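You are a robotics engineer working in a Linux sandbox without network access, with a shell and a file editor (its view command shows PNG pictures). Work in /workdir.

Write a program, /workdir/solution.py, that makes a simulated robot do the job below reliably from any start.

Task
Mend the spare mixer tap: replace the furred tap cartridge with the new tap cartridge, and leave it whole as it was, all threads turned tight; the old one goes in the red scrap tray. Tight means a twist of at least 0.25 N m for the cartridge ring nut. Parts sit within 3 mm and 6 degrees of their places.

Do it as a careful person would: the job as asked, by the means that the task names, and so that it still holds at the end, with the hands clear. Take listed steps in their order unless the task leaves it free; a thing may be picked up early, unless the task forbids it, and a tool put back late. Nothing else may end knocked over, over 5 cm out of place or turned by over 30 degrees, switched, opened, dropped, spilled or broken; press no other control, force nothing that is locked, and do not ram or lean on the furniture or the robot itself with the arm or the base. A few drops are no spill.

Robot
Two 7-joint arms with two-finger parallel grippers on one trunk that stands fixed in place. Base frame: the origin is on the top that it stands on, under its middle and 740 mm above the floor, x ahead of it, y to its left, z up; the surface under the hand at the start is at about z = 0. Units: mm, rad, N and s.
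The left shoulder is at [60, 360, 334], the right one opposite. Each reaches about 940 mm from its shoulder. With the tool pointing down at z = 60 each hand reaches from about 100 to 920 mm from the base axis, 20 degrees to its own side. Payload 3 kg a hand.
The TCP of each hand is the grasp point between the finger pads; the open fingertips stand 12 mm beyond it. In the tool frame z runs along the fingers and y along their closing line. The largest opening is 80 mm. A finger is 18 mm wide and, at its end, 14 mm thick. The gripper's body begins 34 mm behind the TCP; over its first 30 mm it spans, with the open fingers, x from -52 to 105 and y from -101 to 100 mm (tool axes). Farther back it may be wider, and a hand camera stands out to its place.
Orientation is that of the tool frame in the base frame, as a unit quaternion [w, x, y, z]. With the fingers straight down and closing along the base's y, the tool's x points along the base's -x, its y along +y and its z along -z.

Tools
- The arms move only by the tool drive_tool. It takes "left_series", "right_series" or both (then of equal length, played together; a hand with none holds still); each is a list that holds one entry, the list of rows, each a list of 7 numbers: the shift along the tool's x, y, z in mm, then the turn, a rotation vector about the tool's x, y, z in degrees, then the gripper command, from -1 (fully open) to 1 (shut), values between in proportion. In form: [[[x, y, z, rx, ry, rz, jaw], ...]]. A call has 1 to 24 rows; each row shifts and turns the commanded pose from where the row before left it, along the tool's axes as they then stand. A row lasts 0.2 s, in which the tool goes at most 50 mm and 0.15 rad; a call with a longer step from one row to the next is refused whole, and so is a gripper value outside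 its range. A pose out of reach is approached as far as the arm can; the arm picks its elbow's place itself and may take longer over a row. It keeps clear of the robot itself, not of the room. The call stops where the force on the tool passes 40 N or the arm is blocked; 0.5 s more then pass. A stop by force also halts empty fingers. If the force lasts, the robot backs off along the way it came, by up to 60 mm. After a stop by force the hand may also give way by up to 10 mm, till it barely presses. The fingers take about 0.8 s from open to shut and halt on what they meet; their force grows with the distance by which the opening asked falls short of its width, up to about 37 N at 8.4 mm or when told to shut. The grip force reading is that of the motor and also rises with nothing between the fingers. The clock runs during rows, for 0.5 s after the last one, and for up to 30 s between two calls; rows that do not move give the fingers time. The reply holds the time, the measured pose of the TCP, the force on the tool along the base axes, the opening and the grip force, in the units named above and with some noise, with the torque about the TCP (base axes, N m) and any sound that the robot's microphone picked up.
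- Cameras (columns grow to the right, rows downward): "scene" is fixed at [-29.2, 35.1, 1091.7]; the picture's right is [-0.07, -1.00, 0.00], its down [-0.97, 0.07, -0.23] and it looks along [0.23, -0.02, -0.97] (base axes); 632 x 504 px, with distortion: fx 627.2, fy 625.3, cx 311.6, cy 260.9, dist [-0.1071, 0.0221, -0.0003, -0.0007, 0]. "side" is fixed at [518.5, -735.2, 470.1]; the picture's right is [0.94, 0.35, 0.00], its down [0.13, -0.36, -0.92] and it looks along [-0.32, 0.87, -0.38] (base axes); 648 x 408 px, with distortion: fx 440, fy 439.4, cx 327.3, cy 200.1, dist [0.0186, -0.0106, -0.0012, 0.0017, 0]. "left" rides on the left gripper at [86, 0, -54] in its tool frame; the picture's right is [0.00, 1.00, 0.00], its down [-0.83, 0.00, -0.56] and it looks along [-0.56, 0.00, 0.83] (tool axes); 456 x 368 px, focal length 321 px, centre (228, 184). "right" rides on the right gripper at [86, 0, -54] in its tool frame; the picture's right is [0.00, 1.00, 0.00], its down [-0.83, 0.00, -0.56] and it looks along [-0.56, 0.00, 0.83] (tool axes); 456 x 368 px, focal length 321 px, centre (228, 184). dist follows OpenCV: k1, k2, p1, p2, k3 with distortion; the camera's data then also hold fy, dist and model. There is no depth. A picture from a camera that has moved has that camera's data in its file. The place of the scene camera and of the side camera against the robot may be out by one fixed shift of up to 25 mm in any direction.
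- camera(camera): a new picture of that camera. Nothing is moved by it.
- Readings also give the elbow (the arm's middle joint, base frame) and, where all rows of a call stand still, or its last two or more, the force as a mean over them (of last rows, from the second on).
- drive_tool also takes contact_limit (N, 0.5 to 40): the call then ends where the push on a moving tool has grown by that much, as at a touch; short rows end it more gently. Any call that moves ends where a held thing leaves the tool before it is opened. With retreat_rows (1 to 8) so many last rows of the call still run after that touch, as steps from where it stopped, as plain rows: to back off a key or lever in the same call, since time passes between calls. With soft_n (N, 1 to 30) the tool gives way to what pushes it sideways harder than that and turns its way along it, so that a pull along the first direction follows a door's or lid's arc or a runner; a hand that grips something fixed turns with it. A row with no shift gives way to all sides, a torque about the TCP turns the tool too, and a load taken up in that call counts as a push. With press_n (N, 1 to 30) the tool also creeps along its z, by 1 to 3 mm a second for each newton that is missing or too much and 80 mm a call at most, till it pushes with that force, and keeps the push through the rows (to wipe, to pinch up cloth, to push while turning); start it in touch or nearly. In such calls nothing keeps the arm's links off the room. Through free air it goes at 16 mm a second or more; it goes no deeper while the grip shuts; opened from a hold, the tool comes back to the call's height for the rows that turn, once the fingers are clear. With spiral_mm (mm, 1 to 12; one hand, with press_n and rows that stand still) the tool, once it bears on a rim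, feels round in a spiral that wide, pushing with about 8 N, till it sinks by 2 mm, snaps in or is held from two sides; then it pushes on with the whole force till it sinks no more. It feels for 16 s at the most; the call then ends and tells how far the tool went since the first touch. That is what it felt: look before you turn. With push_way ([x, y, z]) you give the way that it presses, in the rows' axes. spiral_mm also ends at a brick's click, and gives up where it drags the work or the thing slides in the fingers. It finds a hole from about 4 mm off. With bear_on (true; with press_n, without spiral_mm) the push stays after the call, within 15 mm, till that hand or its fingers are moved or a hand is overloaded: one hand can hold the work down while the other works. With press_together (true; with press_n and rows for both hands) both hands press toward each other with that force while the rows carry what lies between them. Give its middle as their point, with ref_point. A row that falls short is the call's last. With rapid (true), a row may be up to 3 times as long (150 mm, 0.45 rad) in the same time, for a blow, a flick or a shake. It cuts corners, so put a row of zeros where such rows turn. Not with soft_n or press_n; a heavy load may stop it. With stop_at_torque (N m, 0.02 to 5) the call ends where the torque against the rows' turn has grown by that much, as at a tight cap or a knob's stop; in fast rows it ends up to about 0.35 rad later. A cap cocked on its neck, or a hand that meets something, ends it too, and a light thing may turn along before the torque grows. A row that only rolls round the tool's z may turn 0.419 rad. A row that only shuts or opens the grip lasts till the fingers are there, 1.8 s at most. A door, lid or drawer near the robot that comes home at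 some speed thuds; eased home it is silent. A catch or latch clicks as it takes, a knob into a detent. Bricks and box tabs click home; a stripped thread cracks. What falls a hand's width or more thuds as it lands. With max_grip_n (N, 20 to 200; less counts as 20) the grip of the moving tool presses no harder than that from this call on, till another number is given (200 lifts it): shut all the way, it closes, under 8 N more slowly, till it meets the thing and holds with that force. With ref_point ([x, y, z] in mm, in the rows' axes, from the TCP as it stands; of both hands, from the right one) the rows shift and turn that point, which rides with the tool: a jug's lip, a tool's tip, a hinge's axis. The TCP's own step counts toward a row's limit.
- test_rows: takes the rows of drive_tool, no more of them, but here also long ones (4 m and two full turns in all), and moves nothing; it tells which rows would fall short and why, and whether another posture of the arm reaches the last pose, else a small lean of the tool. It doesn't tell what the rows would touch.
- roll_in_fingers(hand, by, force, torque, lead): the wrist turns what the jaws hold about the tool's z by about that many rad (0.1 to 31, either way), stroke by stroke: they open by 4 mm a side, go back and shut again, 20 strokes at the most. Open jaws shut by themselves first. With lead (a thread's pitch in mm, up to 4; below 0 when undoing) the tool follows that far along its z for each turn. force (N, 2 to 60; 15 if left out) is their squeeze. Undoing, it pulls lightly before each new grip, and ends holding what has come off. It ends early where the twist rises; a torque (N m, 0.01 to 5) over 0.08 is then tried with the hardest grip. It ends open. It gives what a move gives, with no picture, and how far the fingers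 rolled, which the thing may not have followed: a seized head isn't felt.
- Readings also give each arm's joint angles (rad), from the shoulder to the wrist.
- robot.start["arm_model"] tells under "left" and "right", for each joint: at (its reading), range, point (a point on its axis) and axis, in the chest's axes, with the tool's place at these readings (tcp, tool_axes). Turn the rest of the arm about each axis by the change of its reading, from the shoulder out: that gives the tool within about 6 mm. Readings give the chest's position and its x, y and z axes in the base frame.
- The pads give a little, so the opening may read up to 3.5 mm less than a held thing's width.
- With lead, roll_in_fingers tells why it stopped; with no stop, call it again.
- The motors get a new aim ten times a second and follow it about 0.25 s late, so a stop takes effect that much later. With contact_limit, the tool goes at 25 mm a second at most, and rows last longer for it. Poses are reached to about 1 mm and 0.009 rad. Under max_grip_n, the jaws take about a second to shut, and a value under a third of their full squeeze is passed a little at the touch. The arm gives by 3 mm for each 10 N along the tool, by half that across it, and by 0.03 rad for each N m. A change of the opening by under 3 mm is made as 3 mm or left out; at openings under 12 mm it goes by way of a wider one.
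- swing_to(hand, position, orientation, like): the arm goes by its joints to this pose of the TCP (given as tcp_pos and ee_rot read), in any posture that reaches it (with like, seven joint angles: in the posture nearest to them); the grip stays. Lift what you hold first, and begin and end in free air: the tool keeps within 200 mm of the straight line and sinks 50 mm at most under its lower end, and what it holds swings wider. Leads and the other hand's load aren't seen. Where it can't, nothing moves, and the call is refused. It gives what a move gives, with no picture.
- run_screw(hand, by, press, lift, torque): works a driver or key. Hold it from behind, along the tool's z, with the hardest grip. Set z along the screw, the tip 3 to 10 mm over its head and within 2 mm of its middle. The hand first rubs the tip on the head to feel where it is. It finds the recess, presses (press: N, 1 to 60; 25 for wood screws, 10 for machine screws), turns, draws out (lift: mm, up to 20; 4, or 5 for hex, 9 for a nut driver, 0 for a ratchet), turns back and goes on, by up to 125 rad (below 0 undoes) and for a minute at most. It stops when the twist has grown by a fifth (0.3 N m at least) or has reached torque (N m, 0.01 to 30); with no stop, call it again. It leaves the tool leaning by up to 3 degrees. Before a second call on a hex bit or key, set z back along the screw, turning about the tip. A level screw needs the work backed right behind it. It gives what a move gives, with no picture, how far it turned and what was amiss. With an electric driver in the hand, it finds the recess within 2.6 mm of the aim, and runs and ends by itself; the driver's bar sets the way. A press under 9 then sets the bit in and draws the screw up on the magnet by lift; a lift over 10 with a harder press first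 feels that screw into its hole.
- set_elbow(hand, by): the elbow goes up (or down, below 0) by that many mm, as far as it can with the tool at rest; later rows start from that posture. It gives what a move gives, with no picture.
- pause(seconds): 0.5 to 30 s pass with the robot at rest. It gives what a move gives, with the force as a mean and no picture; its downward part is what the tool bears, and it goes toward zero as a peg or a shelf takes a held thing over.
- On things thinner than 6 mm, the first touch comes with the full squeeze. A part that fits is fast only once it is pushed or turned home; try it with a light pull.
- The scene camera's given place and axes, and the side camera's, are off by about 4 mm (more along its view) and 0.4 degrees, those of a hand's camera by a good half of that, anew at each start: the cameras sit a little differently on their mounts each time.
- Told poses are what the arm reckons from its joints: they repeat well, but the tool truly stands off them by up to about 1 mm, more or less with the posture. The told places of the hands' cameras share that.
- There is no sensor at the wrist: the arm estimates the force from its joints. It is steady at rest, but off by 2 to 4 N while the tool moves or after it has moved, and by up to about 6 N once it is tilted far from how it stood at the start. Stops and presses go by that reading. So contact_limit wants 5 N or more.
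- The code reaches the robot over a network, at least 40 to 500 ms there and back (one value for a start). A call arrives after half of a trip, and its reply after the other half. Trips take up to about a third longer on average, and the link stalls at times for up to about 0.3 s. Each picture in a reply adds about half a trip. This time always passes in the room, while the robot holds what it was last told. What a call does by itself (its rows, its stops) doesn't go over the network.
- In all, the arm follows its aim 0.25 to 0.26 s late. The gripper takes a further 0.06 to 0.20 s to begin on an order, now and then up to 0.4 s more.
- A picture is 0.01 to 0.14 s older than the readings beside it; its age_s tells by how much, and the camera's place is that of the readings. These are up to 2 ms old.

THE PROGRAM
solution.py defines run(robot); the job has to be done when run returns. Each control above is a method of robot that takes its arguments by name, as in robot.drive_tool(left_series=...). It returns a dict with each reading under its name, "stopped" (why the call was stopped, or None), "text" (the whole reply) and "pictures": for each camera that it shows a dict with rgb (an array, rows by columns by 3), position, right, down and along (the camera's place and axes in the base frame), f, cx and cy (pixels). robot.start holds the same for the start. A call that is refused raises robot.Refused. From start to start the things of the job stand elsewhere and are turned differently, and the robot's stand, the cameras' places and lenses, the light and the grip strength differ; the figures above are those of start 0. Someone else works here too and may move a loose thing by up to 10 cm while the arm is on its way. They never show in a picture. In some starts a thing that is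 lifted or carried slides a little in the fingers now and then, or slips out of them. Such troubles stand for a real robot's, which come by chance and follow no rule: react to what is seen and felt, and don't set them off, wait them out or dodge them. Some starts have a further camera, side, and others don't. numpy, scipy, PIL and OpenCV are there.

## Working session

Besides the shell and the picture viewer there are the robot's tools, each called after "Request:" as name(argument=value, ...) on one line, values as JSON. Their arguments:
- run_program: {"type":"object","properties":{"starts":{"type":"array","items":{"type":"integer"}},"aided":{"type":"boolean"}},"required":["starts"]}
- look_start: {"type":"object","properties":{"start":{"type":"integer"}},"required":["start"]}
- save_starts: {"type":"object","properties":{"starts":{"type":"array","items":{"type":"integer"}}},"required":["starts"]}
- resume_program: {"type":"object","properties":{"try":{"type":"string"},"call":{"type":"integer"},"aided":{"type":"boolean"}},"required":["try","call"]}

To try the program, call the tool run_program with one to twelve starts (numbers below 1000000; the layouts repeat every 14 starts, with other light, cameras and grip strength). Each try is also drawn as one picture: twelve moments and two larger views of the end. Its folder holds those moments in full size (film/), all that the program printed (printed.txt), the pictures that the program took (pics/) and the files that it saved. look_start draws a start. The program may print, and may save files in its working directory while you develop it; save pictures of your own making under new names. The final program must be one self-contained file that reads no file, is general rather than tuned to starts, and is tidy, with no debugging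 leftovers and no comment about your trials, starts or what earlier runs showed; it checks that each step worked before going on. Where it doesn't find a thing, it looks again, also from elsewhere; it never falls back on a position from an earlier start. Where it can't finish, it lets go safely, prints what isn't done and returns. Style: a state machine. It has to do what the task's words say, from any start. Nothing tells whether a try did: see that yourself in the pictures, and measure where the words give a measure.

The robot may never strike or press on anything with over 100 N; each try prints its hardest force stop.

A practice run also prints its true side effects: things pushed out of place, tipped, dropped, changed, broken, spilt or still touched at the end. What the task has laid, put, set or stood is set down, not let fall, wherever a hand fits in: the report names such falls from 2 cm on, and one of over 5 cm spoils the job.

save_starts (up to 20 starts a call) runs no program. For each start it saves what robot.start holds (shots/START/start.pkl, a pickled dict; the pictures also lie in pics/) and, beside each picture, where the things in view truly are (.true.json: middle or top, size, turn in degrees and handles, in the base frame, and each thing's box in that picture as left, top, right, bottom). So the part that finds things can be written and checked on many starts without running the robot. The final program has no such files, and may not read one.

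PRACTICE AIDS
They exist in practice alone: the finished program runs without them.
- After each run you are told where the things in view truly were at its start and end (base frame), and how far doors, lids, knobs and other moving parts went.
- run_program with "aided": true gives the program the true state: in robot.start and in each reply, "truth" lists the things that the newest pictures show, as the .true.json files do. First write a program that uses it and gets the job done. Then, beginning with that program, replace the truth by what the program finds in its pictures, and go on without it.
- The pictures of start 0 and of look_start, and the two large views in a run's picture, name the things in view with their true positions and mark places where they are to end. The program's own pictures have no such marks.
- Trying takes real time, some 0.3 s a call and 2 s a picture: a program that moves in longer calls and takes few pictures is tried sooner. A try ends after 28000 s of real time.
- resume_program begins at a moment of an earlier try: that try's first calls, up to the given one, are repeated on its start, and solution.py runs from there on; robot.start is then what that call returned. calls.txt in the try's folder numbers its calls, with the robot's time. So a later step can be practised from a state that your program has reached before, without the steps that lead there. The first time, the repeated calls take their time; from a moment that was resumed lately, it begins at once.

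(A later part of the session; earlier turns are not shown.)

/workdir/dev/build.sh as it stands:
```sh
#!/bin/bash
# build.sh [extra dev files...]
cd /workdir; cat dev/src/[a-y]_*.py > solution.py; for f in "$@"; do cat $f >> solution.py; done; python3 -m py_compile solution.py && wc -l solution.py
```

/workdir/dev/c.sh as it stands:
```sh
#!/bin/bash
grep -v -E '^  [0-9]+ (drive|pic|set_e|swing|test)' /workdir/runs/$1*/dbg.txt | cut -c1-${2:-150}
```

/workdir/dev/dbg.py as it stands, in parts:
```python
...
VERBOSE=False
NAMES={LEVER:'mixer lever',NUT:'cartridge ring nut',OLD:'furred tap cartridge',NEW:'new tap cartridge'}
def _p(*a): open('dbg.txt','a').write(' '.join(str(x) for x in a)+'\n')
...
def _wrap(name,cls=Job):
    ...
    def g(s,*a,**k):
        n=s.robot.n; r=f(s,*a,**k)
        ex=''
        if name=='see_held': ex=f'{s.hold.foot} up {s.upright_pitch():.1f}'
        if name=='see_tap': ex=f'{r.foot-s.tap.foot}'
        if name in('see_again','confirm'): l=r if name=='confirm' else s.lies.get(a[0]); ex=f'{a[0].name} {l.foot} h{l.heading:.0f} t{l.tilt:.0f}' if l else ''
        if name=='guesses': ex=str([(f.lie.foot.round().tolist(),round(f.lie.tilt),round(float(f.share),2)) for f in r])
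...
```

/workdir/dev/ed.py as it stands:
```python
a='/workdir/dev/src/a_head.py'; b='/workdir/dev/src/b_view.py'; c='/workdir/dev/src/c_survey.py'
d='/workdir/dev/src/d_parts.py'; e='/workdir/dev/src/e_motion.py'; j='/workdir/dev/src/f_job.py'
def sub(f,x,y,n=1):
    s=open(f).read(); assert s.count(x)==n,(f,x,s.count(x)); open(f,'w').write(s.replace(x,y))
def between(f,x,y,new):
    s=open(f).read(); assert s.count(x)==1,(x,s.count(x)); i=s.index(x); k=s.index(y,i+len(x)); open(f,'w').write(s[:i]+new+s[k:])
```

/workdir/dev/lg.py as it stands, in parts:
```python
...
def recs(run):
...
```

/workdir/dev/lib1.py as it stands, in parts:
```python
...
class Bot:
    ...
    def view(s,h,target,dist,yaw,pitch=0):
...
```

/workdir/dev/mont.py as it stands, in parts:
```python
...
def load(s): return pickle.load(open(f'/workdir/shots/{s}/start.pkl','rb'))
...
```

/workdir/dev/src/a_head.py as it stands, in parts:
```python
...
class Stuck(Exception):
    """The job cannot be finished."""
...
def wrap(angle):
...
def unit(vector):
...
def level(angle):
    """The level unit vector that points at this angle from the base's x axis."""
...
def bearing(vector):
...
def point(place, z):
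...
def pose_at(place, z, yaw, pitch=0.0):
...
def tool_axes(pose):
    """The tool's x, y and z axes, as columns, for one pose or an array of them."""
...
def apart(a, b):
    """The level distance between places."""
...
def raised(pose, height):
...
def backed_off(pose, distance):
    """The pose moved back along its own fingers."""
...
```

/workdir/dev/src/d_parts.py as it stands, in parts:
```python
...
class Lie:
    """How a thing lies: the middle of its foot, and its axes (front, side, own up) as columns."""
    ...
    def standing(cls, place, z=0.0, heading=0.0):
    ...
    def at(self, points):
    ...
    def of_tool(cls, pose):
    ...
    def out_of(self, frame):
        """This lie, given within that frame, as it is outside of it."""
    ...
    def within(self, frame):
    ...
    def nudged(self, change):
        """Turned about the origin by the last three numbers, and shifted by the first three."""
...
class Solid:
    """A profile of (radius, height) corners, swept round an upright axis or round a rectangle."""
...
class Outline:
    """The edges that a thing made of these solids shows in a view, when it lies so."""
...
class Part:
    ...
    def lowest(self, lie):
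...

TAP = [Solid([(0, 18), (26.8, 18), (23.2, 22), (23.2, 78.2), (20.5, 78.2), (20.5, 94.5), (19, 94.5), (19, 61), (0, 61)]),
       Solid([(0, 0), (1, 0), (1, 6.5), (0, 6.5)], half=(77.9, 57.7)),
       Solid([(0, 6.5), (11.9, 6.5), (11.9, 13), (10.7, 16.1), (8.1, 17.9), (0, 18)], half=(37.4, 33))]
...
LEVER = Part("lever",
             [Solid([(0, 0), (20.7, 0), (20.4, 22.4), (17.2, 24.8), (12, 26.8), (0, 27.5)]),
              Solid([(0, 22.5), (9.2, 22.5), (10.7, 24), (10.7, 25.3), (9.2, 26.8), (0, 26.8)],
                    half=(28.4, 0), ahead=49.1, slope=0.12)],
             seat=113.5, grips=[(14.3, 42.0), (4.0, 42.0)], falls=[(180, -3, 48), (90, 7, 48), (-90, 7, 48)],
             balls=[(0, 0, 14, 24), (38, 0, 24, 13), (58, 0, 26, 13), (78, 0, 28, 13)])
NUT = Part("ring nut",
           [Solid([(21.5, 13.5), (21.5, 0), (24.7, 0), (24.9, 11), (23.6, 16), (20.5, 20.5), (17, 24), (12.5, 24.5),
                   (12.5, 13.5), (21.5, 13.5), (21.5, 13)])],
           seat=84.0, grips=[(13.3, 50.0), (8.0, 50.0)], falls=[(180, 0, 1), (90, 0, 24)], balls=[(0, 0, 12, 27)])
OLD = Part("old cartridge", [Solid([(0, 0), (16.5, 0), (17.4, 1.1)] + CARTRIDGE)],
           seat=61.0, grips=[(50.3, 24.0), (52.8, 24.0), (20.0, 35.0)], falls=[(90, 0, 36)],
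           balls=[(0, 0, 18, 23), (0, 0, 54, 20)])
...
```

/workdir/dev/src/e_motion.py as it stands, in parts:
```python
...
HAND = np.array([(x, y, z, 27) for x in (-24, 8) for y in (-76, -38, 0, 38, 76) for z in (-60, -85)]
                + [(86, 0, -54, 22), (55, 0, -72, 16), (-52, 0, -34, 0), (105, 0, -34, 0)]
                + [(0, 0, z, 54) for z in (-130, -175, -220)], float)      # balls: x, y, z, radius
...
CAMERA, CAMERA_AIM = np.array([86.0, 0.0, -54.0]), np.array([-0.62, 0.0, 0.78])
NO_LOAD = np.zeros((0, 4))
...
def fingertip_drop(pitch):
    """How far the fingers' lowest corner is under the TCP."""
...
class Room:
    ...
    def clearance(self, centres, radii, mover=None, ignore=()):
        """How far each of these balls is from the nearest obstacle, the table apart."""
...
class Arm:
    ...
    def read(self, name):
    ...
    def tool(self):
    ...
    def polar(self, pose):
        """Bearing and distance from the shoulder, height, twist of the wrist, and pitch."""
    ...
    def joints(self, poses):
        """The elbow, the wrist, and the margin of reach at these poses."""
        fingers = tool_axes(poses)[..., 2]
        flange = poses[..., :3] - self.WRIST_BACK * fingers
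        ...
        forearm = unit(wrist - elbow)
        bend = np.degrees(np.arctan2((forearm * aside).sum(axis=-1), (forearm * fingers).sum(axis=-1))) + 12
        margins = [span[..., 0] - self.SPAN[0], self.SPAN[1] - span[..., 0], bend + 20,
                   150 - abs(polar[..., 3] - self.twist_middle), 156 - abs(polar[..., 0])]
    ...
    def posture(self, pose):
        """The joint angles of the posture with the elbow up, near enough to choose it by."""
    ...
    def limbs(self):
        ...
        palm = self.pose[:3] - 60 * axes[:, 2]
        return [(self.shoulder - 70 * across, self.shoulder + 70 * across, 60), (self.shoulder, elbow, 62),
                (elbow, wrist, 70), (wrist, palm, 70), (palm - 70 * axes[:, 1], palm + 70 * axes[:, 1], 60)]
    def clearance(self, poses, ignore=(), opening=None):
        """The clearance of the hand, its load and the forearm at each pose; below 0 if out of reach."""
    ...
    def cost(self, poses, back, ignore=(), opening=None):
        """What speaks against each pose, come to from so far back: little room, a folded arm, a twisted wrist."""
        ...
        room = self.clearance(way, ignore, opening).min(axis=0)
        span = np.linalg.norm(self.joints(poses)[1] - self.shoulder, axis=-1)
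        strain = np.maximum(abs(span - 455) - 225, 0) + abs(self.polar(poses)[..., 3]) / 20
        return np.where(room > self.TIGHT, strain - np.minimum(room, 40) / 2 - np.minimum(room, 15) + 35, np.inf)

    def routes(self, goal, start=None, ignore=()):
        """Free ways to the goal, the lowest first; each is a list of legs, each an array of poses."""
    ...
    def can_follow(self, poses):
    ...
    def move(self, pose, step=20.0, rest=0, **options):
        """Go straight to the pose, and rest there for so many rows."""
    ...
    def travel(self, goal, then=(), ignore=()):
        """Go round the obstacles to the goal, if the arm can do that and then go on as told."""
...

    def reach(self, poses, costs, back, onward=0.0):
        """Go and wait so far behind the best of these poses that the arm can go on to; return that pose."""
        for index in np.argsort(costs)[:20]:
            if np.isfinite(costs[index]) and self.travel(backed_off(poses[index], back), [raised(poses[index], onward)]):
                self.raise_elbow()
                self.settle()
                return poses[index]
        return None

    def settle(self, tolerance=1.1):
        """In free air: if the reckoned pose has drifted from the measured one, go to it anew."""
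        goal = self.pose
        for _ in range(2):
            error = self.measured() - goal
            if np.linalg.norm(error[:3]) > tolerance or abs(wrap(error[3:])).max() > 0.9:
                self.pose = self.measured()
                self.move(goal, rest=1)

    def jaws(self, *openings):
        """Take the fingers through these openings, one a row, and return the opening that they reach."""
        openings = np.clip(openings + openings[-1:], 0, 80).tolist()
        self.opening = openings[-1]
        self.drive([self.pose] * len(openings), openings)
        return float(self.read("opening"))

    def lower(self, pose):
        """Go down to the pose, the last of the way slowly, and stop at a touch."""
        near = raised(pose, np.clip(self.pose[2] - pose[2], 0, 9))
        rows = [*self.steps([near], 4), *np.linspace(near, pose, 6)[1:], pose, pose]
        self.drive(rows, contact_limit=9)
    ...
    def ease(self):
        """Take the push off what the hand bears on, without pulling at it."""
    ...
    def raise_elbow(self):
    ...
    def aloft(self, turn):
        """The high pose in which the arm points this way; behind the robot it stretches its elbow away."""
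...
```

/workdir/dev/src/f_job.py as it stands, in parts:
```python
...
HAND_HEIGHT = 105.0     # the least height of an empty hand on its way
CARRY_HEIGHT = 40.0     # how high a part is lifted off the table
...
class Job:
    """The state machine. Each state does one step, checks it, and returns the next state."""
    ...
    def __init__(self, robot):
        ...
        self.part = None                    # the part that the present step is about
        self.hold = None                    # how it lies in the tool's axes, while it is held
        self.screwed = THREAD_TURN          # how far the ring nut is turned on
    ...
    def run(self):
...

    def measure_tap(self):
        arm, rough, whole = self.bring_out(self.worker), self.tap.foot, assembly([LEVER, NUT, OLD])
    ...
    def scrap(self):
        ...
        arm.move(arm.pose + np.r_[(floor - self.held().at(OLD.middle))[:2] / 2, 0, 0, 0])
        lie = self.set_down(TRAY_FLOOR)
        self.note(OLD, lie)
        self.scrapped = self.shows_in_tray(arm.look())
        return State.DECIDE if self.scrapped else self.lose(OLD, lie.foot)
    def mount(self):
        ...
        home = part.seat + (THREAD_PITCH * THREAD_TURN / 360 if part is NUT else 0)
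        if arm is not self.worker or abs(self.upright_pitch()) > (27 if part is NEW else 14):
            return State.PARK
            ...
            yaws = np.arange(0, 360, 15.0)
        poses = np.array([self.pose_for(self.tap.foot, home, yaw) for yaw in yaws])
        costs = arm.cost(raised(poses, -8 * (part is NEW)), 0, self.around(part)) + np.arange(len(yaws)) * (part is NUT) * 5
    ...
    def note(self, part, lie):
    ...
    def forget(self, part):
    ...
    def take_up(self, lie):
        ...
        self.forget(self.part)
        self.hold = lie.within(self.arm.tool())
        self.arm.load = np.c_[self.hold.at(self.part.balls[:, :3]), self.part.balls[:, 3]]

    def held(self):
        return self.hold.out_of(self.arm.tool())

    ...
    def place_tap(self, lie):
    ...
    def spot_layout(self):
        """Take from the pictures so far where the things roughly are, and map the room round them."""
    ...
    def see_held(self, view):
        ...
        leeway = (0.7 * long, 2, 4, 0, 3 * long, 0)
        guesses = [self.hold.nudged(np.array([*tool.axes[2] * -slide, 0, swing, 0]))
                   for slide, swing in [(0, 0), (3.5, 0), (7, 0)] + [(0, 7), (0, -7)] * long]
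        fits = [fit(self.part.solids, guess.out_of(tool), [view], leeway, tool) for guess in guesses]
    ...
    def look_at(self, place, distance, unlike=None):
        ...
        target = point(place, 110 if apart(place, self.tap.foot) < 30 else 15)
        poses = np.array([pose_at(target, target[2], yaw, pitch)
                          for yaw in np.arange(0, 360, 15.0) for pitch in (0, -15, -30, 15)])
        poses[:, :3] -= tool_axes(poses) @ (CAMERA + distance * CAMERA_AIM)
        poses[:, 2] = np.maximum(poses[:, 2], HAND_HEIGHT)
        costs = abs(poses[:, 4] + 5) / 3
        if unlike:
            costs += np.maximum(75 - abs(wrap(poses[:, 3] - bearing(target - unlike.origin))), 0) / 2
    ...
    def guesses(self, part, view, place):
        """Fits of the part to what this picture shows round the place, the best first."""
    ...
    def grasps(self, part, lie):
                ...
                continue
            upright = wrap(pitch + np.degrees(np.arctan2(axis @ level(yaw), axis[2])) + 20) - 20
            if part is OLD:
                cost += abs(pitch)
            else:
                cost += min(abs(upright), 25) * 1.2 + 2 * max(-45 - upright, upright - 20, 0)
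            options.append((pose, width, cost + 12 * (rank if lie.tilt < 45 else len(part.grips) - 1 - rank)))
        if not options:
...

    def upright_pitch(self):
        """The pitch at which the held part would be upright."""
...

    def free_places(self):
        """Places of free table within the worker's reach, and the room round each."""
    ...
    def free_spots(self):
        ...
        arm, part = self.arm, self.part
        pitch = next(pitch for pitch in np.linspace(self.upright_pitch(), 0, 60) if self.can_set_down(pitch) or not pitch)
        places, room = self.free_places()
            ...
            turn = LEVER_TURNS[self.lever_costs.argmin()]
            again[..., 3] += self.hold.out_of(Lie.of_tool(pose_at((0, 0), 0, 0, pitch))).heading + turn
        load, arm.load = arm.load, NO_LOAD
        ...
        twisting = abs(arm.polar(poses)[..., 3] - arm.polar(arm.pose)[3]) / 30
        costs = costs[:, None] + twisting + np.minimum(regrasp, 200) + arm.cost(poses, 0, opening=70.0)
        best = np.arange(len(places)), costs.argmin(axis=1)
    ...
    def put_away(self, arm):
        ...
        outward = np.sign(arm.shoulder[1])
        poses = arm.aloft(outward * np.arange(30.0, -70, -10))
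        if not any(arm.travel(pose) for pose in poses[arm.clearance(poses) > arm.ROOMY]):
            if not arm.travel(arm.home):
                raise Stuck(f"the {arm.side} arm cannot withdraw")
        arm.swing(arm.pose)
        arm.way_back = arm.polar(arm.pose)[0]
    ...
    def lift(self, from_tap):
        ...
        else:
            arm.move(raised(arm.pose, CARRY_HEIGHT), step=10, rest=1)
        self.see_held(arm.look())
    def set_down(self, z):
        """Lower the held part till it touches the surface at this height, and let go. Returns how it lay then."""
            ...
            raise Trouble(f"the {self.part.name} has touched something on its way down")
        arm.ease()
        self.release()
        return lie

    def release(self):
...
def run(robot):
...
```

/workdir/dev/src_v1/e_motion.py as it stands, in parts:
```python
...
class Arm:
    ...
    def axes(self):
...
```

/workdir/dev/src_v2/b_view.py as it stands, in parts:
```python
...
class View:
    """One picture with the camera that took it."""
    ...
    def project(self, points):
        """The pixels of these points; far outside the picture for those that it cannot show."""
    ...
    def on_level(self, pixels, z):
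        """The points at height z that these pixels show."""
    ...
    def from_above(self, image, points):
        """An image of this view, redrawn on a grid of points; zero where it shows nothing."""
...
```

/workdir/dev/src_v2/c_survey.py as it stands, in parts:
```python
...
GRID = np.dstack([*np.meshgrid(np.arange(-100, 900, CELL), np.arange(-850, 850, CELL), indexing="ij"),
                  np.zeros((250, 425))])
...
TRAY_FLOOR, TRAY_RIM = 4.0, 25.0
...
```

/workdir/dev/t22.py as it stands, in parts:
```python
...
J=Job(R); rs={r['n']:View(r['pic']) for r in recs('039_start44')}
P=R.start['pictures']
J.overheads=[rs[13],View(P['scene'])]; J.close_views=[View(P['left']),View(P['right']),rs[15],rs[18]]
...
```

```bash
cd /workdir/dev; ./c.sh 039_start43 140 | grep -v -E 'see_held|see_again|see_tap|window|lever turns' ; cat ../runs/039_start43/printed.txt | cut -c1-150; tail -12 ../runs/039_start43/dbg.txt | cut -c1-200; python3 -c "
import pickle
s=pickle.load(open('/workdir/shots/44/start.pkl','rb'))
for k,v in s['arm_model']['right'].items(): print(k,v)"
```

```text
0 t0 SURVEY  
12 t14 MEASURE_TAP  left
48 t42 FETCH lever left
62 t71 PARK lever left
   DROPPED lever [393.4 449.  157.3  64.    0.1]
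65 t82 RECOVER lever left
68 t87 SEARCH lever left
    73 guesses  [] share 0.13
    81 guesses  [] share 0.13
    85 guesses  [([352.0, 340.0, 118.0], 2, 0.22)] share 0.22
    91 confirm   share 0.02
    96 guesses  [([414.0, 377.0, 27.0], 90, 0.27), ([384.0, 421.0, 6.0], 0, 0.18)] share 0.13
    100 confirm   share -0.04
    107 confirm   share 0.15
    113 guesses  [([332.0, 274.0, 27.0], 90, 0.27), ([283.0, 322.0, 27.0], 90, 0.25)] share 0.16
    121 confirm   share 0.10
    126 confirm   share 0.03
126 t180 GIVE_UP lever right
park: dropped
Looking for the lever.
Giving up: the right arm cannot withdraw.
Not done: the old cartridge is not in the tray; the new cartridge is not fitted; the ring nut is not fitted; the lever is not fitted
  116 swing l t167 [423.6 570.3 429.8] 30.2 0.0 F[ 1.1 -1.3  0.8] Mz-0.08 o80.1 g0 q3 0.0  
  117 drive r t168 [ 423.9 -150.2  429.9] 30.1 0.1 F[ 0.8 -0.4  1.9] Mz0.06 o80.1 g0 q3 0.0  
  119 drive r t171 [283.8 243.9 430.1] 29.8 15.1 F[-0.8  0.3  2. ] Mz-0.04 o80.1 g0 q3 0.5  
  120 drive r t174 [284.1 243.3 105.1] 29.8 15.1 F[-1.4 -1.1  2.7] Mz0.09 o80.1 g0 q3 0.3  
  121 pic right ['look_at', 'confirm'] new ta [250, 476, 34] -90 0 | cartri [354, 339, 96] 135 0 | mixer  [256, 666, 14] 136 90 | furred [354, 339, 95] 135 0
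    121 confirm   share 0.10
  122 drive r t177 [284.4 243.2 104.7] 29.8 15.1 F[-1.6  0.3  2.7] Mz0.11 o80.1 g0 q3 0.3  
  124 drive r t178 [252.9 274.1 105.7] 59.8 15.0 F[1.1 0.3 0.6] Mz-0.01 o80.1 g0 q3 0.4  
  125 set_e r t180 [251.3 274.6 104.9] 59.8 15.0 F[0.2 0.3 0.8] Mz0.09 o80.1 g0 q3 0.2  
  126 pic right ['look_at', 'confirm'] new ta [250, 476, 34] -90 0 | cartri [354, 339, 96] 135 0 | mixer  [256, 666, 14] 136 90 | furred [354, 339, 95] 135 0
    126 confirm   share 0.03
126 t180 GIVE_UP lever right
at [0.71297, 0.15359, 0.10455, 1.75528, -0.01728, 1.23447, 0.82292]
range [[-2.86234, 2.86234], [-1.72788, 1.72788], [-2.86234, 2.86234], [0.10472, 3.03687], [-2.86234, 2.86234], [-0.57596, 3.12414], [-3.64774, 2.07694]]
point [[60.0, -360.0, 0.0], [60.0, -360.0, 0.0], [96.6, -328.4, 312.3], [152.3, -268.8, 299.8], [418.6, 15.6, 250.5], [418.6, 15.6, 250.5], [478.4, 80.0, 143.4]]
axis [[0.0, 0.0, 1.0], [-0.6541, 0.7564, 0.0], [0.1157, 0.1001, 0.9882], [-0.7285, 0.6848, 0.016], [0.6425, 0.6912, -0.3309], [-0.7325, 0.6807, -0.0003], [-0.0005, -0.0009, -1.0]]
slides [False, False, False, False, False, False, False]
tcp [478.4, 79.9, 43.4]
tool_axes [[-1.0, 0.0009, 0.0005], [0.0009, 1.0, -0.0009], [-0.0005, -0.0009, -1.0]]
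```

```bash
cd /workdir/dev; cat ../runs/039_start42/pics/000_right.json | head -c 600; echo; sed -n 1,12p ../runs/039_start42/calls.txt | cut -c1-150; grep -n -A22 '^393 ' ../runs/039_start42/dbg.txt | cut -c1-150
```

```text
{"position": [466.1, -45.7, 420.3], "right": [-0.0008, 1.0, 0.0002], "down": [0.826, 0.0004, 0.5637], "along": [0.5637, 0.0006, -0.826], "f": 320.9, "cx": 228.0, "cy": 184.0, "age_s": 0.031}
1 1.3 s test_rows
2 2.7 s drive_tool
3 3.5 s swing_to
4 14.5 s drive_tool
5 15.8 s swing_to
6 27.6 s drive_tool
7 28.9 s swing_to
8 41.7 s drive_tool
9 42.9 s swing_to
10 43.0 s test_rows
11 46.2 s drive_tool
12 48.1 s swing_to
429:393 t598 FETCH ring nut right
430-  394 drive r t600 [444.7 286.2 103.8] -164.8 -29.6 F[-0.8 -1.6  1.3] Mz0.25 o80.0 g0 q3 -0.1  
431-  396 drive r t602 [446.1 287.7 304.6] -164.9 -29.5 F[-0.4 -0.6  0.3] Mz0.28 o80.0 g0 q3 0.0  
432-  397 drive r t607 [437.9 279.5 304.9] 8.3 6.9 F[ 1.  -0.8  3. ] Mz-0.08 o80.0 g0 q3 -0.3  
433-  398 drive r t608 [447.9 297.9 304.2] -15.2 11.8 F[-1.4 -2.7 -0.3] Mz0.05 o80.0 g0 q3 -0.4  
434-  399 drive r t610 [447.9 296.8 104.1] -15.0 11.8 F[ 0.3 -2.3  2.9] Mz0.01 o80.0 g0 q3 -0.4  
435-  400 set_e r t611 [447.6 296.7 104.1] -15.0 11.8 F[ 0.4 -1.5  2.1] Mz0.11 o80.0 g0 q3 -0.3  
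436-  401 drive r t612 [447.6 297.7 106.3] -14.9 12.1 F[ 0.9 -1.8  2. ] Mz-0.06 o80.0 g0 q3 -0.3  
437-  402 pic right ['see_again', 'g'] new ta [260, 240, 95] -22 0 | cartri [466, 292, 13] -180 0 | mixer  [358, 107, 16] 151 0 | furred [245, -263, 3
438-    402 see_again True ring nut [467. 292.   0.] h1 t0 share 0.42
439-  403 drive r t616 [461.  292.5  43.2] -14.4 12.1 F[-0.7 -3.7  1.6] Mz0.2 o80.0 g0 q3 -0.2  
440-  404 drive r t617 [461.3 293.8  41.9] -14.4 12.1 F[ 0.  -3.6  1.2] Mz0.36 o80.0 g0 q3 -0.2  
441-  405 pic right ['see_again', 'g'] new ta [260, 240, 95] -22 0 | cartri [466, 292, 13] -180 0 | mixer  [358, 107, 16] 151 0 | furred [245, -263, 3
442-    405 see_again True ring nut [466.8 291.8   0. ] h0 t0 share 0.55
443-  406 drive r t620 [467.  291.6  14.9] -15.4 11.7 F[ 1.  -3.4  1.4] Mz0.1 o80.0 g0 q3 -0.2  
444-  407 drive r t622 [466.9 291.6  14.8] -15.4 11.7 F[ 1.  -3.4  1.6] Mz0.08 o48.7 g41 q3 -0.2  
445-  408 drive r t624 [467.4 292.2  54.2] -15.4 11.7 F[ 0.1 -1.5  0.9] Mz0.15 o48.7 g42 q3 -0.2  
446-  409 pic right ['lift', 'fetch'] new ta [260, 240, 95] -22 0 | cartri [466, 293, 52] -180 0 | mixer  [358, 107, 16] 151 0 | furred [245, -263, 38
447-    409 see_held  [ 3.1 -0.6 14.6] up 11.7 share 0.13
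448-409 t624 MOUNT ring nut right
449-409 t624 PARK ring nut right
450-409 t624 GIVE_UP ring nut right
451-409 t624 PARK ring nut right
```

Request:
save_starts(starts=[42,43])

```text
shots/42: start.pkl, pics/000_scene.true.json, pics/000_right.true.json, pics/000_left.true.json, pics/000_side.true.json
shots/43: start.pkl, pics/000_scene.true.json, pics/000_right.true.json, pics/000_left.true.json, pics/000_side.true.json
```

```bash
cd /workdir/dev; cat > rb.py <<'E'
"""rebuild a Job's room from a run's picture log"""
import sys,pickle; sys.path.insert(0,'/workdir/dev')
from lg import *
exec(''.join(open(f).read() for f in sorted(glob.glob('/workdir/dev/src/[a-y]_*.py'))))
np.set_printoptions(precision=0,suppress=True,linewidth=220)
def rebuild(run):
    n=int(run.split('start')[1])
    class R:
        start=pickle.load(open(f'/workdir/shots/{n}/start.pkl','rb')); Refused=Exception
        def test_rows(**k): return {}
    J=Job(R); rs=recs(run); P=R.start['pictures']
    sv=[r for r in rs if r['stack'][1] in('survey',)]; mt=[r for r in rs if r['stack'][1]=='measure_tap']
    J.overheads=[View(r['pic']) for r in sv if r['cam']=='scene']+[View(P['scene'])]
    J.close_views=[View(P['left']),View(P['right'])]+[View(r['pic']) for r in sv if r['cam']!='scene']
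    J.spot_layout(); rough=J.tap.foot
    t={x['name']:x for x in mt[0]['truth']}
    J.place_tap(Lie.standing(t['cartridge ring nut']['centre'],0,t['mixer lever']['yaw']-90)); J.measured=True
    J.overheads+=[View(r['pic']) for r in mt if r['cam']=='scene']
    for v in J.overheads: v.origin=v.told_origin+J.tap.foot-rough
    J.close_views+=[View(r['pic']) for r in mt if r['cam']!='scene']
    J.spot_layout(); J.worker=J.arm=J.arms[0]
    o=J.arms[1]; out=np.sign(o.shoulder[1])
    o.pose=o.aloft(out*np.clip(abs(wrap(bearing(o.shoulder-J.tap.foot)))-10,80,150) if apart(J.tap.foot,o.shoulder)<420 else out*30.)
    return J
def maps(J):
    def im(a): return cv2.applyColorMap(np.clip(a*2,0,255).astype(np.uint8),cv2.COLORMAP_VIRIDIS)[::-1,::-1]
    ims=[im(J.room.to_wall),im(J.room.to_clutter[0]),im(J.room.to_clutter[6]),im(J.room.to_clutter[12])]
    ims+=[J.overheads[0].from_above(J.overheads[0].rgb,GRID).astype(np.uint8)[::-1,::-1,::-1],(255*J.overheads[0].from_above(J.overheads[0].table,GRID)).astype(np.uint8)[::-1,::-1,None].repeat(3,2)]
    cv2.imwrite('m1.png',np.vstack([np.hstack(ims[:2]),np.hstack(ims[2:4]),np.hstack(ims[4:])]))
E
cat > t23.py <<'E'
from rb import *
J=rebuild('039_start42'); maps(J); a=J.arm
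a.pose=pose_at((467.4,292.2),54.2,-15.4,11.7); a.opening=0; a.load=np.array([[0,0,2.,27]])
P=np.array([raised(a.pose,h) for h in range(-40,300,20)]); print(a.clearance(P)); print(a.joints(P)[2]); print(a.clearance(P,opening=49))
J=rebuild('039_start43'); J.arms[0].pose=J.arms[0].aloft(30.); a=J.arms[1]; print(a.side)
a.pose=pose_at((251.3,274.6),104.9,59.8,15); a.opening=80
P=np.array([raised(a.pose,h) for h in range(0,340,20)]); print(a.clearance(P)); print(a.joints(P)[2]); print(a.clearance(P,['arms']))
E
python3 t23.py
```

```text
[15. 11.  7. -1. -4. -7. -7. -7. -7. -7. -6.  4. 20. 21. 25. 34. 48.]
[21. 24. 27. 29. 31. 31. 32. 32. 31. 29. 27. 25. 21. 18. 13.  8.  3.]
[15. 11.  7. -1. -4. -7. -7. -7. -7. -7. -6.  4. 20. 21. 25. 34. 48.]
right
[ 32.  26.  23.  23.  16.   4.  -5. -10. -10.  -8.  -3.   5.  17.  30.  46.  56.  58.]
[64. 66. 68. 70. 72. 75. 77. 80. 82. 83. 83. 83. 83. 83. 83. 83. 83.]
[ 45.  45.  45.  45.  45.  45.  45.  45.  45.  45.  48.  53.  61.  71.  83.  96. 111.]
```

```bash
cd /workdir/dev; grep -B7 -A3 -m1 'passed' ../runs/039_start49/dbg.txt | cut -c1-170; cat ../runs/039_start49/printed.txt | cut -c1-120; echo; awk '/PARK lever/{p=1} p' ../runs/039_start51/dbg.txt | head -32 | cut -c1-190;  cat ../runs/039_start51/printed.txt | cut -c1-120
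```

```text
  202 drive r t355 [258.2 141.3 165.4] 75.3 12.4 F[2.  3.3 1.2] Mz-0.04 o22.6 g36 q3 0.5  
  203 drive r t356 [259.2 141.4 165.5] 74.9 12.4 F[2.5 2.  1.8] Mz0.1 o22.6 g36 q3 0.5  
  204 pic right ['mount', 'g'] new ta [259, 140, 149] -109 0 | cartri [381, 277, 13] -172 0 | mixer  [330, -9, 16] 141 0
    204 see_held  [12.   0.1 49. ] up 12.7 share 0.51
    204 see_tap  [0.2 0.3 0.1] share 0.33
  205 drive r t358 [259.4 141.9 150.2] 74.9 12.4 F[2.9 2.1 1.6] Mz0.23 o22.6 g35 q3 0.5  
  206 drive r t362 [260.2 142.5 111.6] 74.9 12.5 F[1.9 0.8 4.4] Mz0.22 o22.6 g36 q3 0.4  
  207 drive r t363 [260.6 142.8 111.5] 75.0 12.4 F[0.6 2.  1.3] Mz0.15 o30.8 g0 q3 0.4 stopped in row 3 (right hand): the force on the tool passed  ['stops so far: 1, the
   DROPPED new cartridge [259.7 141.6 106.5  75.   12.7]
  208 drive r t364 [260.6 142.6 111.7] 75.0 12.4 F[0.1 1.9 0.8] Mz0.15 o22.8 g38 q3 0.4  ['stops so far: 1, the hardest at 40 N']
  209 drive r t366 [260.6 142.6 111.7] 75.0 12.4 F[-0.1  2.3  1. ] Mz0.15 o22.8 g38 q3 0.4  ['stops so far: 1, the hardest at 40 N']
fetch: dropped
Looking for the new cartridge.
mount: dropped
Looking for the ring nut.
fetch: dropped
Looking for the lever.
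fetch: dropped
Looking for the lever.
The tap has its new cartridge, and the old one is in the scrap tray.

85 t159 PARK lever right
  87 drive r t166 [343.8 -34.8 158. ] 39.9 -2.1 F[ 1.5  1.8 -1.6] Mz0.08 o41.0 g31 q3 0.4  
  88 drive r t168 [343.4 -34.6  53.8] 40.0 -2.1 F[ 0.4  1.2 -0.5] Mz0.09 o41.0 g31 q3 0.3  
  89 pic right ['set_down', 'park'] new ta [385, 228, 34] -133 0 | cartri [260, 140, 96] 180 0 | mixer  [369, -13, 38] 130 7 | furred [260, 140, 95] 180 0
    89 see_held  [-1.  -0.  13.8] up -1.7 share 0.09
  90 drive r t171 [343.8 -34.6  28.9] 40.0 -2.1 F[ 1.1  1.  -0.5] Mz0.09 o41.0 g30 q3 0.2 stopped in row 9 (right hand): the force on the tool changed 
90 t171 RECOVER lever right
  91 drive r t173 [343.8 -34.6  28.7] 40.0 -2.1 F[ 1.3  0.9 -0.8] Mz0.07 o41.0 g30 q3 0.2  
  92 drive r t175 [343.8 -35.4  53. ] 40.0 -2.1 F[ 0.9  0.9 -1.3] Mz0.05 o41.0 g30 q3 0.3  
  93 pic right ['recover', 'g'] new ta [385, 228, 34] -133 0 | cartri [260, 140, 96] 180 0 | mixer  [369, -14, 41] 130 0 | furred [260, 140, 95] 180 0
    93 see_held  [-1.   1.  14.1] up -1.7 share 0.10
93 t175 PARK lever right
  95 drive r t181 [391.3  60.9  54.3] 19.9 -1.5 F[0.5 1.  0.2] Mz0.17 o41.0 g30 q3 0.2  
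  96 pic right ['set_down', 'park'] new ta [385, 228, 34] -133 0 | cartri [260, 140, 96] 180 0 | mixer  [423, 72, 42] 110 1 | furred [260, 140, 95] 180 0
    96 see_held  [-1.   0.3 14.9] up -1.7 share 0.11
  97 drive r t184 [391.7  60.6  27.8] 19.9 -1.5 F[0.4 0.9 0.4] Mz0.18 o41.0 g30 q3 0.2 stopped in row 9 (right hand): the force on the tool changed 
97 t184 RECOVER lever right
  98 drive r t186 [391.7  60.5  27.8] 19.9 -1.5 F[ 0.6  0.9 -0. ] Mz0.17 o41.0 g30 q3 0.2  
  99 drive r t188 [391.5  60.   52.6] 19.9 -1.5 F[ 1.2  1.2 -0.6] Mz0.07 o41.0 g30 q3 0.2  
  100 pic right ['recover', 'g'] new ta [385, 228, 34] -133 0 | cartri [260, 140, 96] 180 0 | mixer  [423, 71, 40] 110 0 | furred [260, 140, 95] 180 0
    100 see_held  [-1.2  0.8 28.4] up -1.7 share 0.29
100 t188 PARK lever right
  102 drive r t195 [ 331.8 -155.5   68.6] 40.1 -1.4 F[ 1.3  0.  -1. ] Mz0.0 o41.0 g30 q3 0.3  
  103 pic right ['set_down', 'park'] new ta [385, 228, 34] -133 0 | cartri [260, 140, 96] 180 0 | mixer  [358, -133, 57] 130 0 | furred [260, 140, 95] 180 0
    103 see_held  [-1.2  0.9 27.4] up -1.7 share 0.05
  104 drive r t200 [ 332.8 -155.3   28. ] 40.1 -1.4 F[ 1.6  0.4 -0.7] Mz-0.02 o41.0 g30 q3 0.1 stopped in row 15 (right hand): the force on the tool change 
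  105 drive r t202 [ 332.8 -155.4   27.8] 40.1 -1.6 F[ 0.5  0.6 -0.3] Mz-0.09 o67.3 g0 q3 0.1  
  106 drive r t203 [ 333.3 -154.3   62.3] 40.0 -1.4 F[0.6 0.7 0.6] Mz-0.03 o67.3 g0 q3 0.3  
  107 drive r t205 [ 333.2 -153.9  105.5] 40.1 -1.4 F[1.1 0.8 0.4] Mz-0.04 o67.3 g0 q3 0.4  
107 t205 UNSCREW ring nut right
  108 drive r t207 [ 333.3 -154.   105.4] 40.1 -1.4 F[1.1 0.8 0.3] Mz-0.04 o74.2 g0 q3 0.4  
  110 drive r t210 [259.7 141.1 161.1] 53.1 -0.1 F[ 1.  -0.1  0.1] Mz0.16 o74.2 g0 q3 0.6  
fetch: dropped
Looking for the lever.
park: the lever has touched something on its way down
park: the lever has touched something on its way down
park: dropped
Looking for the ring nut.
Giving up: the ring nut is nowhere to be found.
Not done: the old cartridge is not in the tray; the new cartridge is not fitted; the ring nut is not fitted; the lever i
```

```bash
cd /workdir/dev; cat > t24.py <<'E'
from rb import *
import re
J=rebuild('039_start44'); a=J.arms[0]
def info(p):
    p=np.array(p,float); elbow,wrist,m=a.joints(p); f=tool_axes(p)[:,2]; fl=p[:3]-a.WRIST_BACK*f; aside=unit(fl-wrist); fo=unit(wrist-elbow)
    bend=np.degrees(np.arctan2(fo@aside,fo@f))+12
    print(p,'span %.0f bend %.0f margin %.0f'%(np.linalg.norm(wrist-a.shoulder),bend,m),np.degrees(a.posture(p)))
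for p in [(188,-45.7,46,100.3,28.4),(188,-45.7,65,100.3,28.4),(198.5,-21.5,24.7,100,28),(199.4,-20.9,57,80.8,24.7),(191.9,-56.8,182.8,74.8,-15),(201,-37.7,104.6,99.5,27.9),(180,-82,183,75,-15),(200.7,-22.2,26.7,99.8,-53.9),(194,-54,50,90,0),(255,-260,55,90,0),(205,-210,55,90,0),(205,-260,55,90,0),(205,-260,55,45,-15)]: info(p)
E
python3 t24.py; grep -h -A12 'SCRAP' ../runs/038_start41/dbg.txt | grep drive | cut -c1-90
```

```text
[188. -46.  46. 100.  28.] span 224 bend -11 margin 9 [ 60.  23.   0. 172.   0. -37. -41.]
[188. -46.  65. 100.  28.] span 213 bend -7 margin 13 [ 60.  17.   0. 174.   0. -33. -41.]
[198. -22.  25. 100.  28.] span 258 bend -11 margin 9 [ 60.  29.   0. 166.   0. -37. -40.]
[199. -21.  57.  81.  25.] span 237 bend -9 margin 11 [ 65.  20.   0. 170.   0. -34. -16.]
[192. -57. 183.  75. -15.] span 307 bend 76 margin 90 [ 68. -15.   0. 157.   0.  52.  -7.]
[201. -38. 105. 100.  28.] span 207 bend 6 margin 11 [ 58.   4.   0. 175.   0. -21. -41.]
[180. -82. 183.  75. -15.] span 280 bend 77 margin 84 [ 68. -20.   0. 162.   0.  53.  -7.]
[201. -22.  27. 100. -54.] span 475 bend 96 margin 89 [ 81.  36.   0. 125.   0.  72. -19.]
[194. -54.  50.  90.   0.] span 258 bend 29 margin 49 [ 66.   9.   0. 166.   0.   5. -24.]
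[ 255. -260.   55.   90.    0.] span 150 bend 20 margin -46 [ 27.  -1.   0. 185.   0.  -4. -63.]
[ 205. -210.   55.   90.    0.] span 140 bend 19 margin -56 [ 46.  -1.   0. 187.   0.  -5. -44.]
[ 205. -260.   55.   90.    0.] span 114 bend 15 margin -82 [ 35.  -3.   0. 192.   0.  -9. -55.]
[ 205. -260.   55.   45.  -15.] span 155 bend 42 margin -41 [ 37.  -7.   0. 184.   0.  17.  -8.]
  150 drive r t259 [ 226.5 -243.7   94.7] 35.1 -30.0 F[-0.5 -1.3  0.3] Mz0.07 o22.7 g38 q3
  152 drive r t260 [ 220.3 -248.1   94.6] 35.3 -30.0 F[-0.6 -2.1 -0.2] Mz-0.1 o22.7 g38 q3
  154 drive r t264 [ 220.8 -247.6   54.8] 35.3 -30.0 F[ 0.2 -2.4  1.3] Mz-0.03 o22.7 g38 q
  155 drive r t265 [ 220.8 -247.7   54.8] 35.3 -30.0 F[ 0.2 -2.4  1.4] Mz-0.02 o22.7 g38 q
  156 drive r t267 [ 220.8 -247.7   54.7] 35.3 -30.0 F[ 0.1 -2.5  1.1] Mz-0.02 o48.7 g0 q3
  157 drive r t268 [ 234.8 -238.2   84.8] 35.3 -30.0 F[-1.4 -3.5  0.6] Mz-0.21 o48.7 g0 q3
  158 drive r t269 [ 235.2 -237.9  115. ] 35.3 -30.0 F[ 0.6 -0.9 -1.5] Mz-0.22 o48.7 g0 q3
```

```bash
cd /workdir/dev; cp -r src src_v3; cat > /tmp/e1.py <<'E'
from ed import *
# reach margins and strain
sub(e,'''        bend = np.degrees(np.arctan2((forearm * aside).sum(axis=-1), (forearm * fingers).sum(axis=-1))) + 12
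        margins = [span[..., 0] - self.SPAN[0], self.SPAN[1] - span[..., 0], bend + 20,''','''        bend = np.degrees(np.arctan2((forearm * aside).sum(axis=-1), (forearm * fingers).sum(axis=-1)))
        margins = [span[..., 0] - self.SPAN[0], self.SPAN[1] - span[..., 0], 1.5 * (bend + 19),''')
sub(e,'''        span = np.linalg.norm(self.joints(poses)[1] - self.shoulder, axis=-1)
        strain = np.maximum(abs(span - 455) - 225, 0) + abs(self.polar(poses)[..., 3]) / 20
''','''        strain = np.maximum(30 - self.joints(poses)[2], 0) + abs(self.polar(poses)[..., 3]) / 20
''')
sub(e,'self.shoulder + 70 * across, 60)','self.shoulder + 70 * across, 52)')
between(e,'''    def reach(self, poses, costs''','''    def settle(''','''    def reach(self, poses, costs, back, onward=0.0):
        """Go and wait so far behind the best of these poses that the arm can go on to; return that pose."""
        poses = [poses[index] for index in np.argsort(costs)[:20] if np.isfinite(costs[index])]
        for _ in range(3):
            for pose in poses:
                if self.travel(backed_off(pose, back), [raised(pose, onward)]):
                    self.raise_elbow()
                    self.settle()
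                    return pose
            if not poses or not self.make_room():
                break
        return None

    def make_room(self):
        """If the hand is hemmed in, go to a pose close by from which it can rise more freely."""
        shifts, share = (0, -50, 50), np.linspace(0, 1, 8)[:, None, None]
        changes = np.array(list(product(shifts, shifts, (0, 50), (0, -30, 30), (0, -self.pose[4], -20))))
        poses = self.pose + changes
        way = self.clearance(self.pose + share * changes)
        above = self.clearance(poses + share * np.outer(np.maximum(400 - poses[:, 2], 0), [0, 0, 1, 0, 0]))
        gains = np.minimum(above.min(axis=0), 25) - np.linalg.norm(changes, axis=1) / 20
        gains[way.min(axis=0) < min(way[0, 0], self.ROOMY) - 2] = -np.inf
        for index in np.argsort(-gains)[:10]:
            if gains[index] > gains[0] and self.can_follow([poses[index]]):
                self.move(poses[index], step=10)
                return True
        return False

''')
# Hold class
sub(d,'''TAP = [Solid([(0, 18)''','''TAP = [Solid([(0, 18)''')
open(e,'a').write('''

class Hold(NamedTuple):
    """A part in the fingers, with its lie in the tool's axes."""
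    part: Part
    lie: Lie

    @property
    def upright_pitch(self):
        """The pitch at which the part would be upright."""
        return wrap(20 - np.degrees(np.arctan2(self.lie.axes[0, 2], -self.lie.axes[2, 2]))) - 20

    def pose_for(self, place, z, yaw, pitch=None):
        """The pose that has the part over the place, its lowest point at z; upright, if no pitch is given."""
        pose = pose_at(place, z, yaw, self.upright_pitch if pitch is None else pitch)
        lie = self.lie.out_of(Lie((0, 0, 0), tool_axes(pose)))
        pose[:3] -= point(lie.at(self.part.middle) if lie.tilt > 8 else lie.foot, self.part.lowest(lie))
        return pose

    def can_set_down(self, pitch):
        pose = self.pose_for((0, 0), 0, 0, pitch)
        hand = Lie.of_tool(pose).at(HAND[:, :3])[:, 2] - HAND[:, 3]
        return pose[2] > fingertip_drop(pitch) - 1 and hand.min() > 4

    def best_pitch(self):
        """The pitch that stands the part on the table as nearly upright as the hand allows."""
        pitches = np.linspace(np.clip(self.upright_pitch, -80, 50), 0, 30)
        return next((pitch for pitch in pitches if self.can_set_down(pitch)), 0.0)
''')
between(j,'''    def upright_pitch(self):''','''    def free_places(''','')
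s=open(j).read()
s=s.replace('self.upright_pitch()','self.hold.upright_pitch').replace('self.pose_for(','self.hold.pose_for(').replace('self.can_set_down(','self.hold.can_set_down(')
open(j,'w').write(s)
sub(j,'''        self.hold = None                    # how it lies in the tool's axes, while it is held''','''        self.hold = None                    # how the hand holds it, while it does''')
sub(j,'''        self.hold = lie.within(self.arm.tool())
        self.arm.load = np.c_[self.hold.at(''','''        self.hold = Hold(self.part, lie.within(self.arm.tool()))
        self.arm.load = np.c_[self.hold.lie.at(''')
sub(j,'return self.hold.out_of(self.arm.tool())','return self.hold.lie.out_of(self.arm.tool())')
sub(j,'''self.hold.nudged(np.array([*tool.axes[2] * -slide, 0, swing, 0]))
                   for slide, swing in [(0, 0), (3.5, 0), (7, 0)] + [(0, 7), (0, -7)] * long]''','''self.hold.lie.nudged(np.array([*tool.axes[2] * -slide, 0, swing, 0]))
                   for slide, swing in [(0, 0), (3.5, 0), (7, 0), (12, 0)] + [(0, 7), (0, -7)] * long]''')
sub(j,'''        pitch = next(pitch for pitch in np.linspace(self.hold.upright_pitch, 0, 60) if self.hold.can_set_down(pitch) or not pitch)
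''','''        pitch = self.hold.best_pitch()
''')
sub(j,'self.hold.out_of(Lie.of_tool(pose_at((0, 0), 0, 0, pitch)))','self.hold.lie.out_of(Lie.of_tool(pose_at((0, 0), 0, 0, pitch)))')
sub(j,'arm.cost(poses, 0, opening=70.0)','arm.cost(poses, 35, opening=70.0)')
sub(j,'''            upright = wrap(pitch + np.degrees(np.arctan2(axis @ level(yaw), axis[2])) + 20) - 20
            if part is OLD:
                cost += abs(pitch)
            else:
                cost += min(abs(upright), 25) * 1.2 + 2 * max(-45 - upright, upright - 20, 0)
''','''            hold = Hold(part, lie.within(Lie.of_tool(pose)))
            if part is OLD:
                cost += abs(pitch)
            else:
                cost += 1.2 * min(abs(hold.upright_pitch), 25) + 2 * abs(hold.upright_pitch - hold.best_pitch())
''')
sub(j,'''            arm.move(raised(arm.pose, CARRY_HEIGHT), step=10, rest=1)''','''            arm.move(backed_off(arm.pose, CARRY_HEIGHT / np.cos(np.radians(arm.pose[4]))), step=10, rest=1)''')
sub(j,'''        arm.ease()
        self.release()
        return lie''','''        arm.ease()
        self.note(self.part, lie)
        self.release()
        return lie''')
sub(j,'''        lie = self.set_down(TRAY_FLOOR)
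        self.note(OLD, lie)
''','''        lie = self.set_down(TRAY_FLOOR)
''')
sub(j,'''        poses = arm.aloft(outward * np.arange(30.0, -70, -10))
        if not any(arm.travel(pose) for pose in poses[arm.clearance(poses) > arm.ROOMY]):
            if not arm.travel(arm.home):
                raise Stuck(f"the {arm.side} arm cannot withdraw")
''','''        poses = arm.aloft(outward * np.arange(30.0, -70, -10))
        poses = np.vstack([poses[arm.clearance(poses) > arm.ROOMY], arm.home])
        if arm.reach(poses, np.arange(len(poses)), 0) is None:
            raise Stuck(f"the {arm.side} arm cannot withdraw")
''')
sub(j,'''        poses = np.array([pose_at(target, target[2], yaw, pitch)
                          for yaw in np.arange(0, 360, 15.0) for pitch in (0, -15, -30, 15)])
        poses[:, :3] -= tool_axes(poses) @ (CAMERA + distance * CAMERA_AIM)
        poses[:, 2] = np.maximum(poses[:, 2], HAND_HEIGHT)
        costs = abs(poses[:, 4] + 5) / 3
''','''        yaws, pitches, farther = np.array(list(product(np.arange(0, 360, 15.0), (0, -15, -30, 15), (0, 100)))).T
        poses = np.c_[np.tile(target, (len(yaws), 1)), yaws, pitches]
        poses[:, :3] -= tool_axes(poses) @ CAMERA + (distance + farther[:, None]) * (tool_axes(poses) @ CAMERA_AIM)
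        poses[:, 2] = np.maximum(poses[:, 2], HAND_HEIGHT)
        costs = abs(pitches + 5) / 3 + farther / 3
''')
sub('dbg.py',"ex=f'{s.hold.foot} up {s.upright_pitch():.1f}'","ex=f'{s.hold.lie.foot} up {s.hold.upright_pitch:.1f}'")
E
python3 /tmp/e1.py && ./build.sh && cat >> t23.py <<'E'
for run,k,p,op,load in(('039_start42',0,(467.4,292.2,54.2,-15.4,11.7),0,np.array([[0,0,2.,27]])),('039_start43',1,(251.3,274.6,104.9,59.8,15),80,NO_LOAD)):
    J=rebuild(run); a=J.arms[k]
    if k: J.arms[0].pose=J.arms[0].aloft(30.)
    a.pose=np.array(p,float); a.opening=op; a.load=load
    a.move=lambda p,**k: setattr(a,'pose',p)
    import time; t=time.time(); print(a.make_room(),a.pose,time.time()-t, len(list(a.routes(a.aloft(-30.)))))
E
python3 t23.py | tail -2
```

```text
[64. 66. 68. 70. 72. 75. 77. 80. 82. 83. 83. 83. 83. 83. 83. 83. 83.]
[ 45.  45.  45.  45.  45.  45.  45.  45.  45.  45.  48.  53.  61.  71.  83.  96. 111.]Traceback (most recent call last):
  File "/tmp/e1.py", line 1, in <module>
    from ed import *
ModuleNotFoundError: No module named 'ed'
```

```bash
cd /workdir/dev; PYTHONPATH=. python3 /tmp/e1.py && ./build.sh && cat > t23.py <<'E'
from rb import *
for run,k,p,op,load in(('039_start42',0,(467.4,292.2,54.2,-15.4,11.7),0,np.array([[0,0,2.,27]])),('039_start43',1,(251.3,274.6,104.9,59.8,15),80,NO_LOAD)):
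    J=rebuild(run); a=J.arms[k]
    if k: J.arms[0].pose=J.arms[0].aloft(30.)
    a.pose=np.array(p,float); a.opening=op; a.load=load
    a.move=lambda p,**k: setattr(a,'pose',p)
    import time; t=time.time(); print(a.make_room(),a.pose,time.time()-t, len(list(a.routes(a.aloft(-30.)))))
E
python3 t23.py | tail -2
```

```text
1735 solution.py
True [417. 292.  54. -15.  12.] 0.13189244270324707 0
True [251. 225. 105.  30.   0.] 0.12805819511413574 84
```

```bash
cd /workdir/dev; sed -i 's/aloft(-30.)/aloft(20.)/' t23.py; python3 t23.py | tail -2; cat > t25.py <<'E'
from rb import *
def without(view,solids,lie):
    v=copy(view); mask=np.ones(view.rgb.shape[:2],np.float32)
    for p in view.project(lie.at(Outline(solids,lie,view).places)): cv2.circle(mask,tuple(np.rint(p).astype(int).tolist()),4,0,-1)
    v.edges=[e*mask for e in view.edges]; return v
import time
for run,part,ns in(('039_start42',NUT,(162,352,386)),('039_start43',LEVER,(73,81,85,96,113))):
    J=rebuild(run); R={r['n']:r for r in recs(run)}
    for n in ns:
        v=View(R[n]['pic']); place=v.on_level(v.centre,15); t=time.time()
        if part is LEVER: J.forget(LEVER)
        for vv in (v,without(v,TAP,J.tap)):
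            print(n,[(f.lie.foot.round().tolist(),round(f.lie.tilt),round(float(f.share),2)) for f in J.guesses(part,vv,place)],round(time.time()-t,1))
E
python3 t25.py
```

```text
True [417. 292.  54. -15.  12.] 0.1204216480255127 0
True [251. 225. 105.  30.   0.] 0.11233997344970703 84
162 [([258.0, 242.0, 86.0], 1, 0.36), ([408.0, 301.0, 24.0], 180, 0.36), ([293.0, 293.0, 31.0], 90, 0.33)] 1.7
162 [([408.0, 301.0, 24.0], 180, 0.36), ([297.0, 297.0, 31.0], 90, 0.2), ([492.0, 447.0, 25.0], 90, 0.19)] 3.4
352 [([400.0, 301.0, 24.0], 180, 0.39), ([258.0, 241.0, 83.0], 0, 0.35), ([292.0, 319.0, 31.0], 90, 0.29)] 1.6
352 [([400.0, 301.0, 24.0], 180, 0.39), ([493.0, 427.0, 25.0], 90, 0.29), ([376.0, 128.0, 25.0], 90, 0.26)] 3.2
386 [([466.0, 291.0, 0.0], 0, 0.4), ([487.0, 171.0, 25.0], 90, 0.24), ([261.0, 241.0, 92.0], 2, 0.2)] 1.4
386 [([466.0, 291.0, 0.0], 0, 0.4), ([487.0, 171.0, 25.0], 90, 0.24)] 2.8
73 [] 3.2
73 [] 6.3
81 [] 0.0
81 [] 0.1
85 [([356.0, 340.0, 118.0], 3, 0.18)] 3.2
85 [] 6.5
96 [([415.0, 376.0, 27.0], 90, 0.27), ([386.0, 420.0, 6.0], 0, 0.19)] 3.1
96 [([436.0, 376.0, 34.0], 177, 0.18)] 6.3
113 [([331.0, 276.0, 27.0], 90, 0.27), ([283.0, 323.0, 27.0], 90, 0.26)] 5.6
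113 [([280.0, 324.0, 27.0], 90, 0.17)] 11.1
```

```bash
cd /workdir/dev; cat mk_mounts.py; cat > t26.py <<'E'
from rb import *
J=rebuild('039_start42'); a=J.arm
a.pose=pose_at((417,292.2),54.2,-15.4,11.7); a.opening=0; a.load=np.array([[0,0,2.,27]])
P=np.array([raised(a.pose,h) for h in range(0,400,30)]); print(a.clearance(P)); print(a.joints(P)[2]); print(a.clearance(a.aloft(20.)[None]))
E
python3 t26.py
```

```text
from pv import *
import pickle,os
M=pickle.load(open('mounts3.pkl','rb')); whole=assembly([LEVER,NUT,OLD])
for d in sorted(glob.glob('/workdir/runs/*')):
    run=d.split('/')[-1]
    if run in M or run<'033' or not os.path.exists(d+'/log.pkl'): continue
    R=[r for r in recs(run) if r['stack'][1]=='measure_tap' and r['cam']!='scene']
    if len(R)<4: continue
    t=truth(R[-1],'ring nut'); l=truth(R[-1],'lever')
    tap,m=calibrate(whole,Lie.standing(t['centre'],0,l['yaw']-90),[View(r['pic']) for r in R]); M[run]=m
pickle.dump(M,open('mounts3.pkl','wb')); print(len(M))
[  30.   30.   30.   38.   39.   42.   45.   56.   59.   70.   87.  109. -103. -115.]
[ 28.  28.  28.  28.  28.  28.  28.  28.  28.  28.  19.   8.  -3. -15.]
[148.]
```

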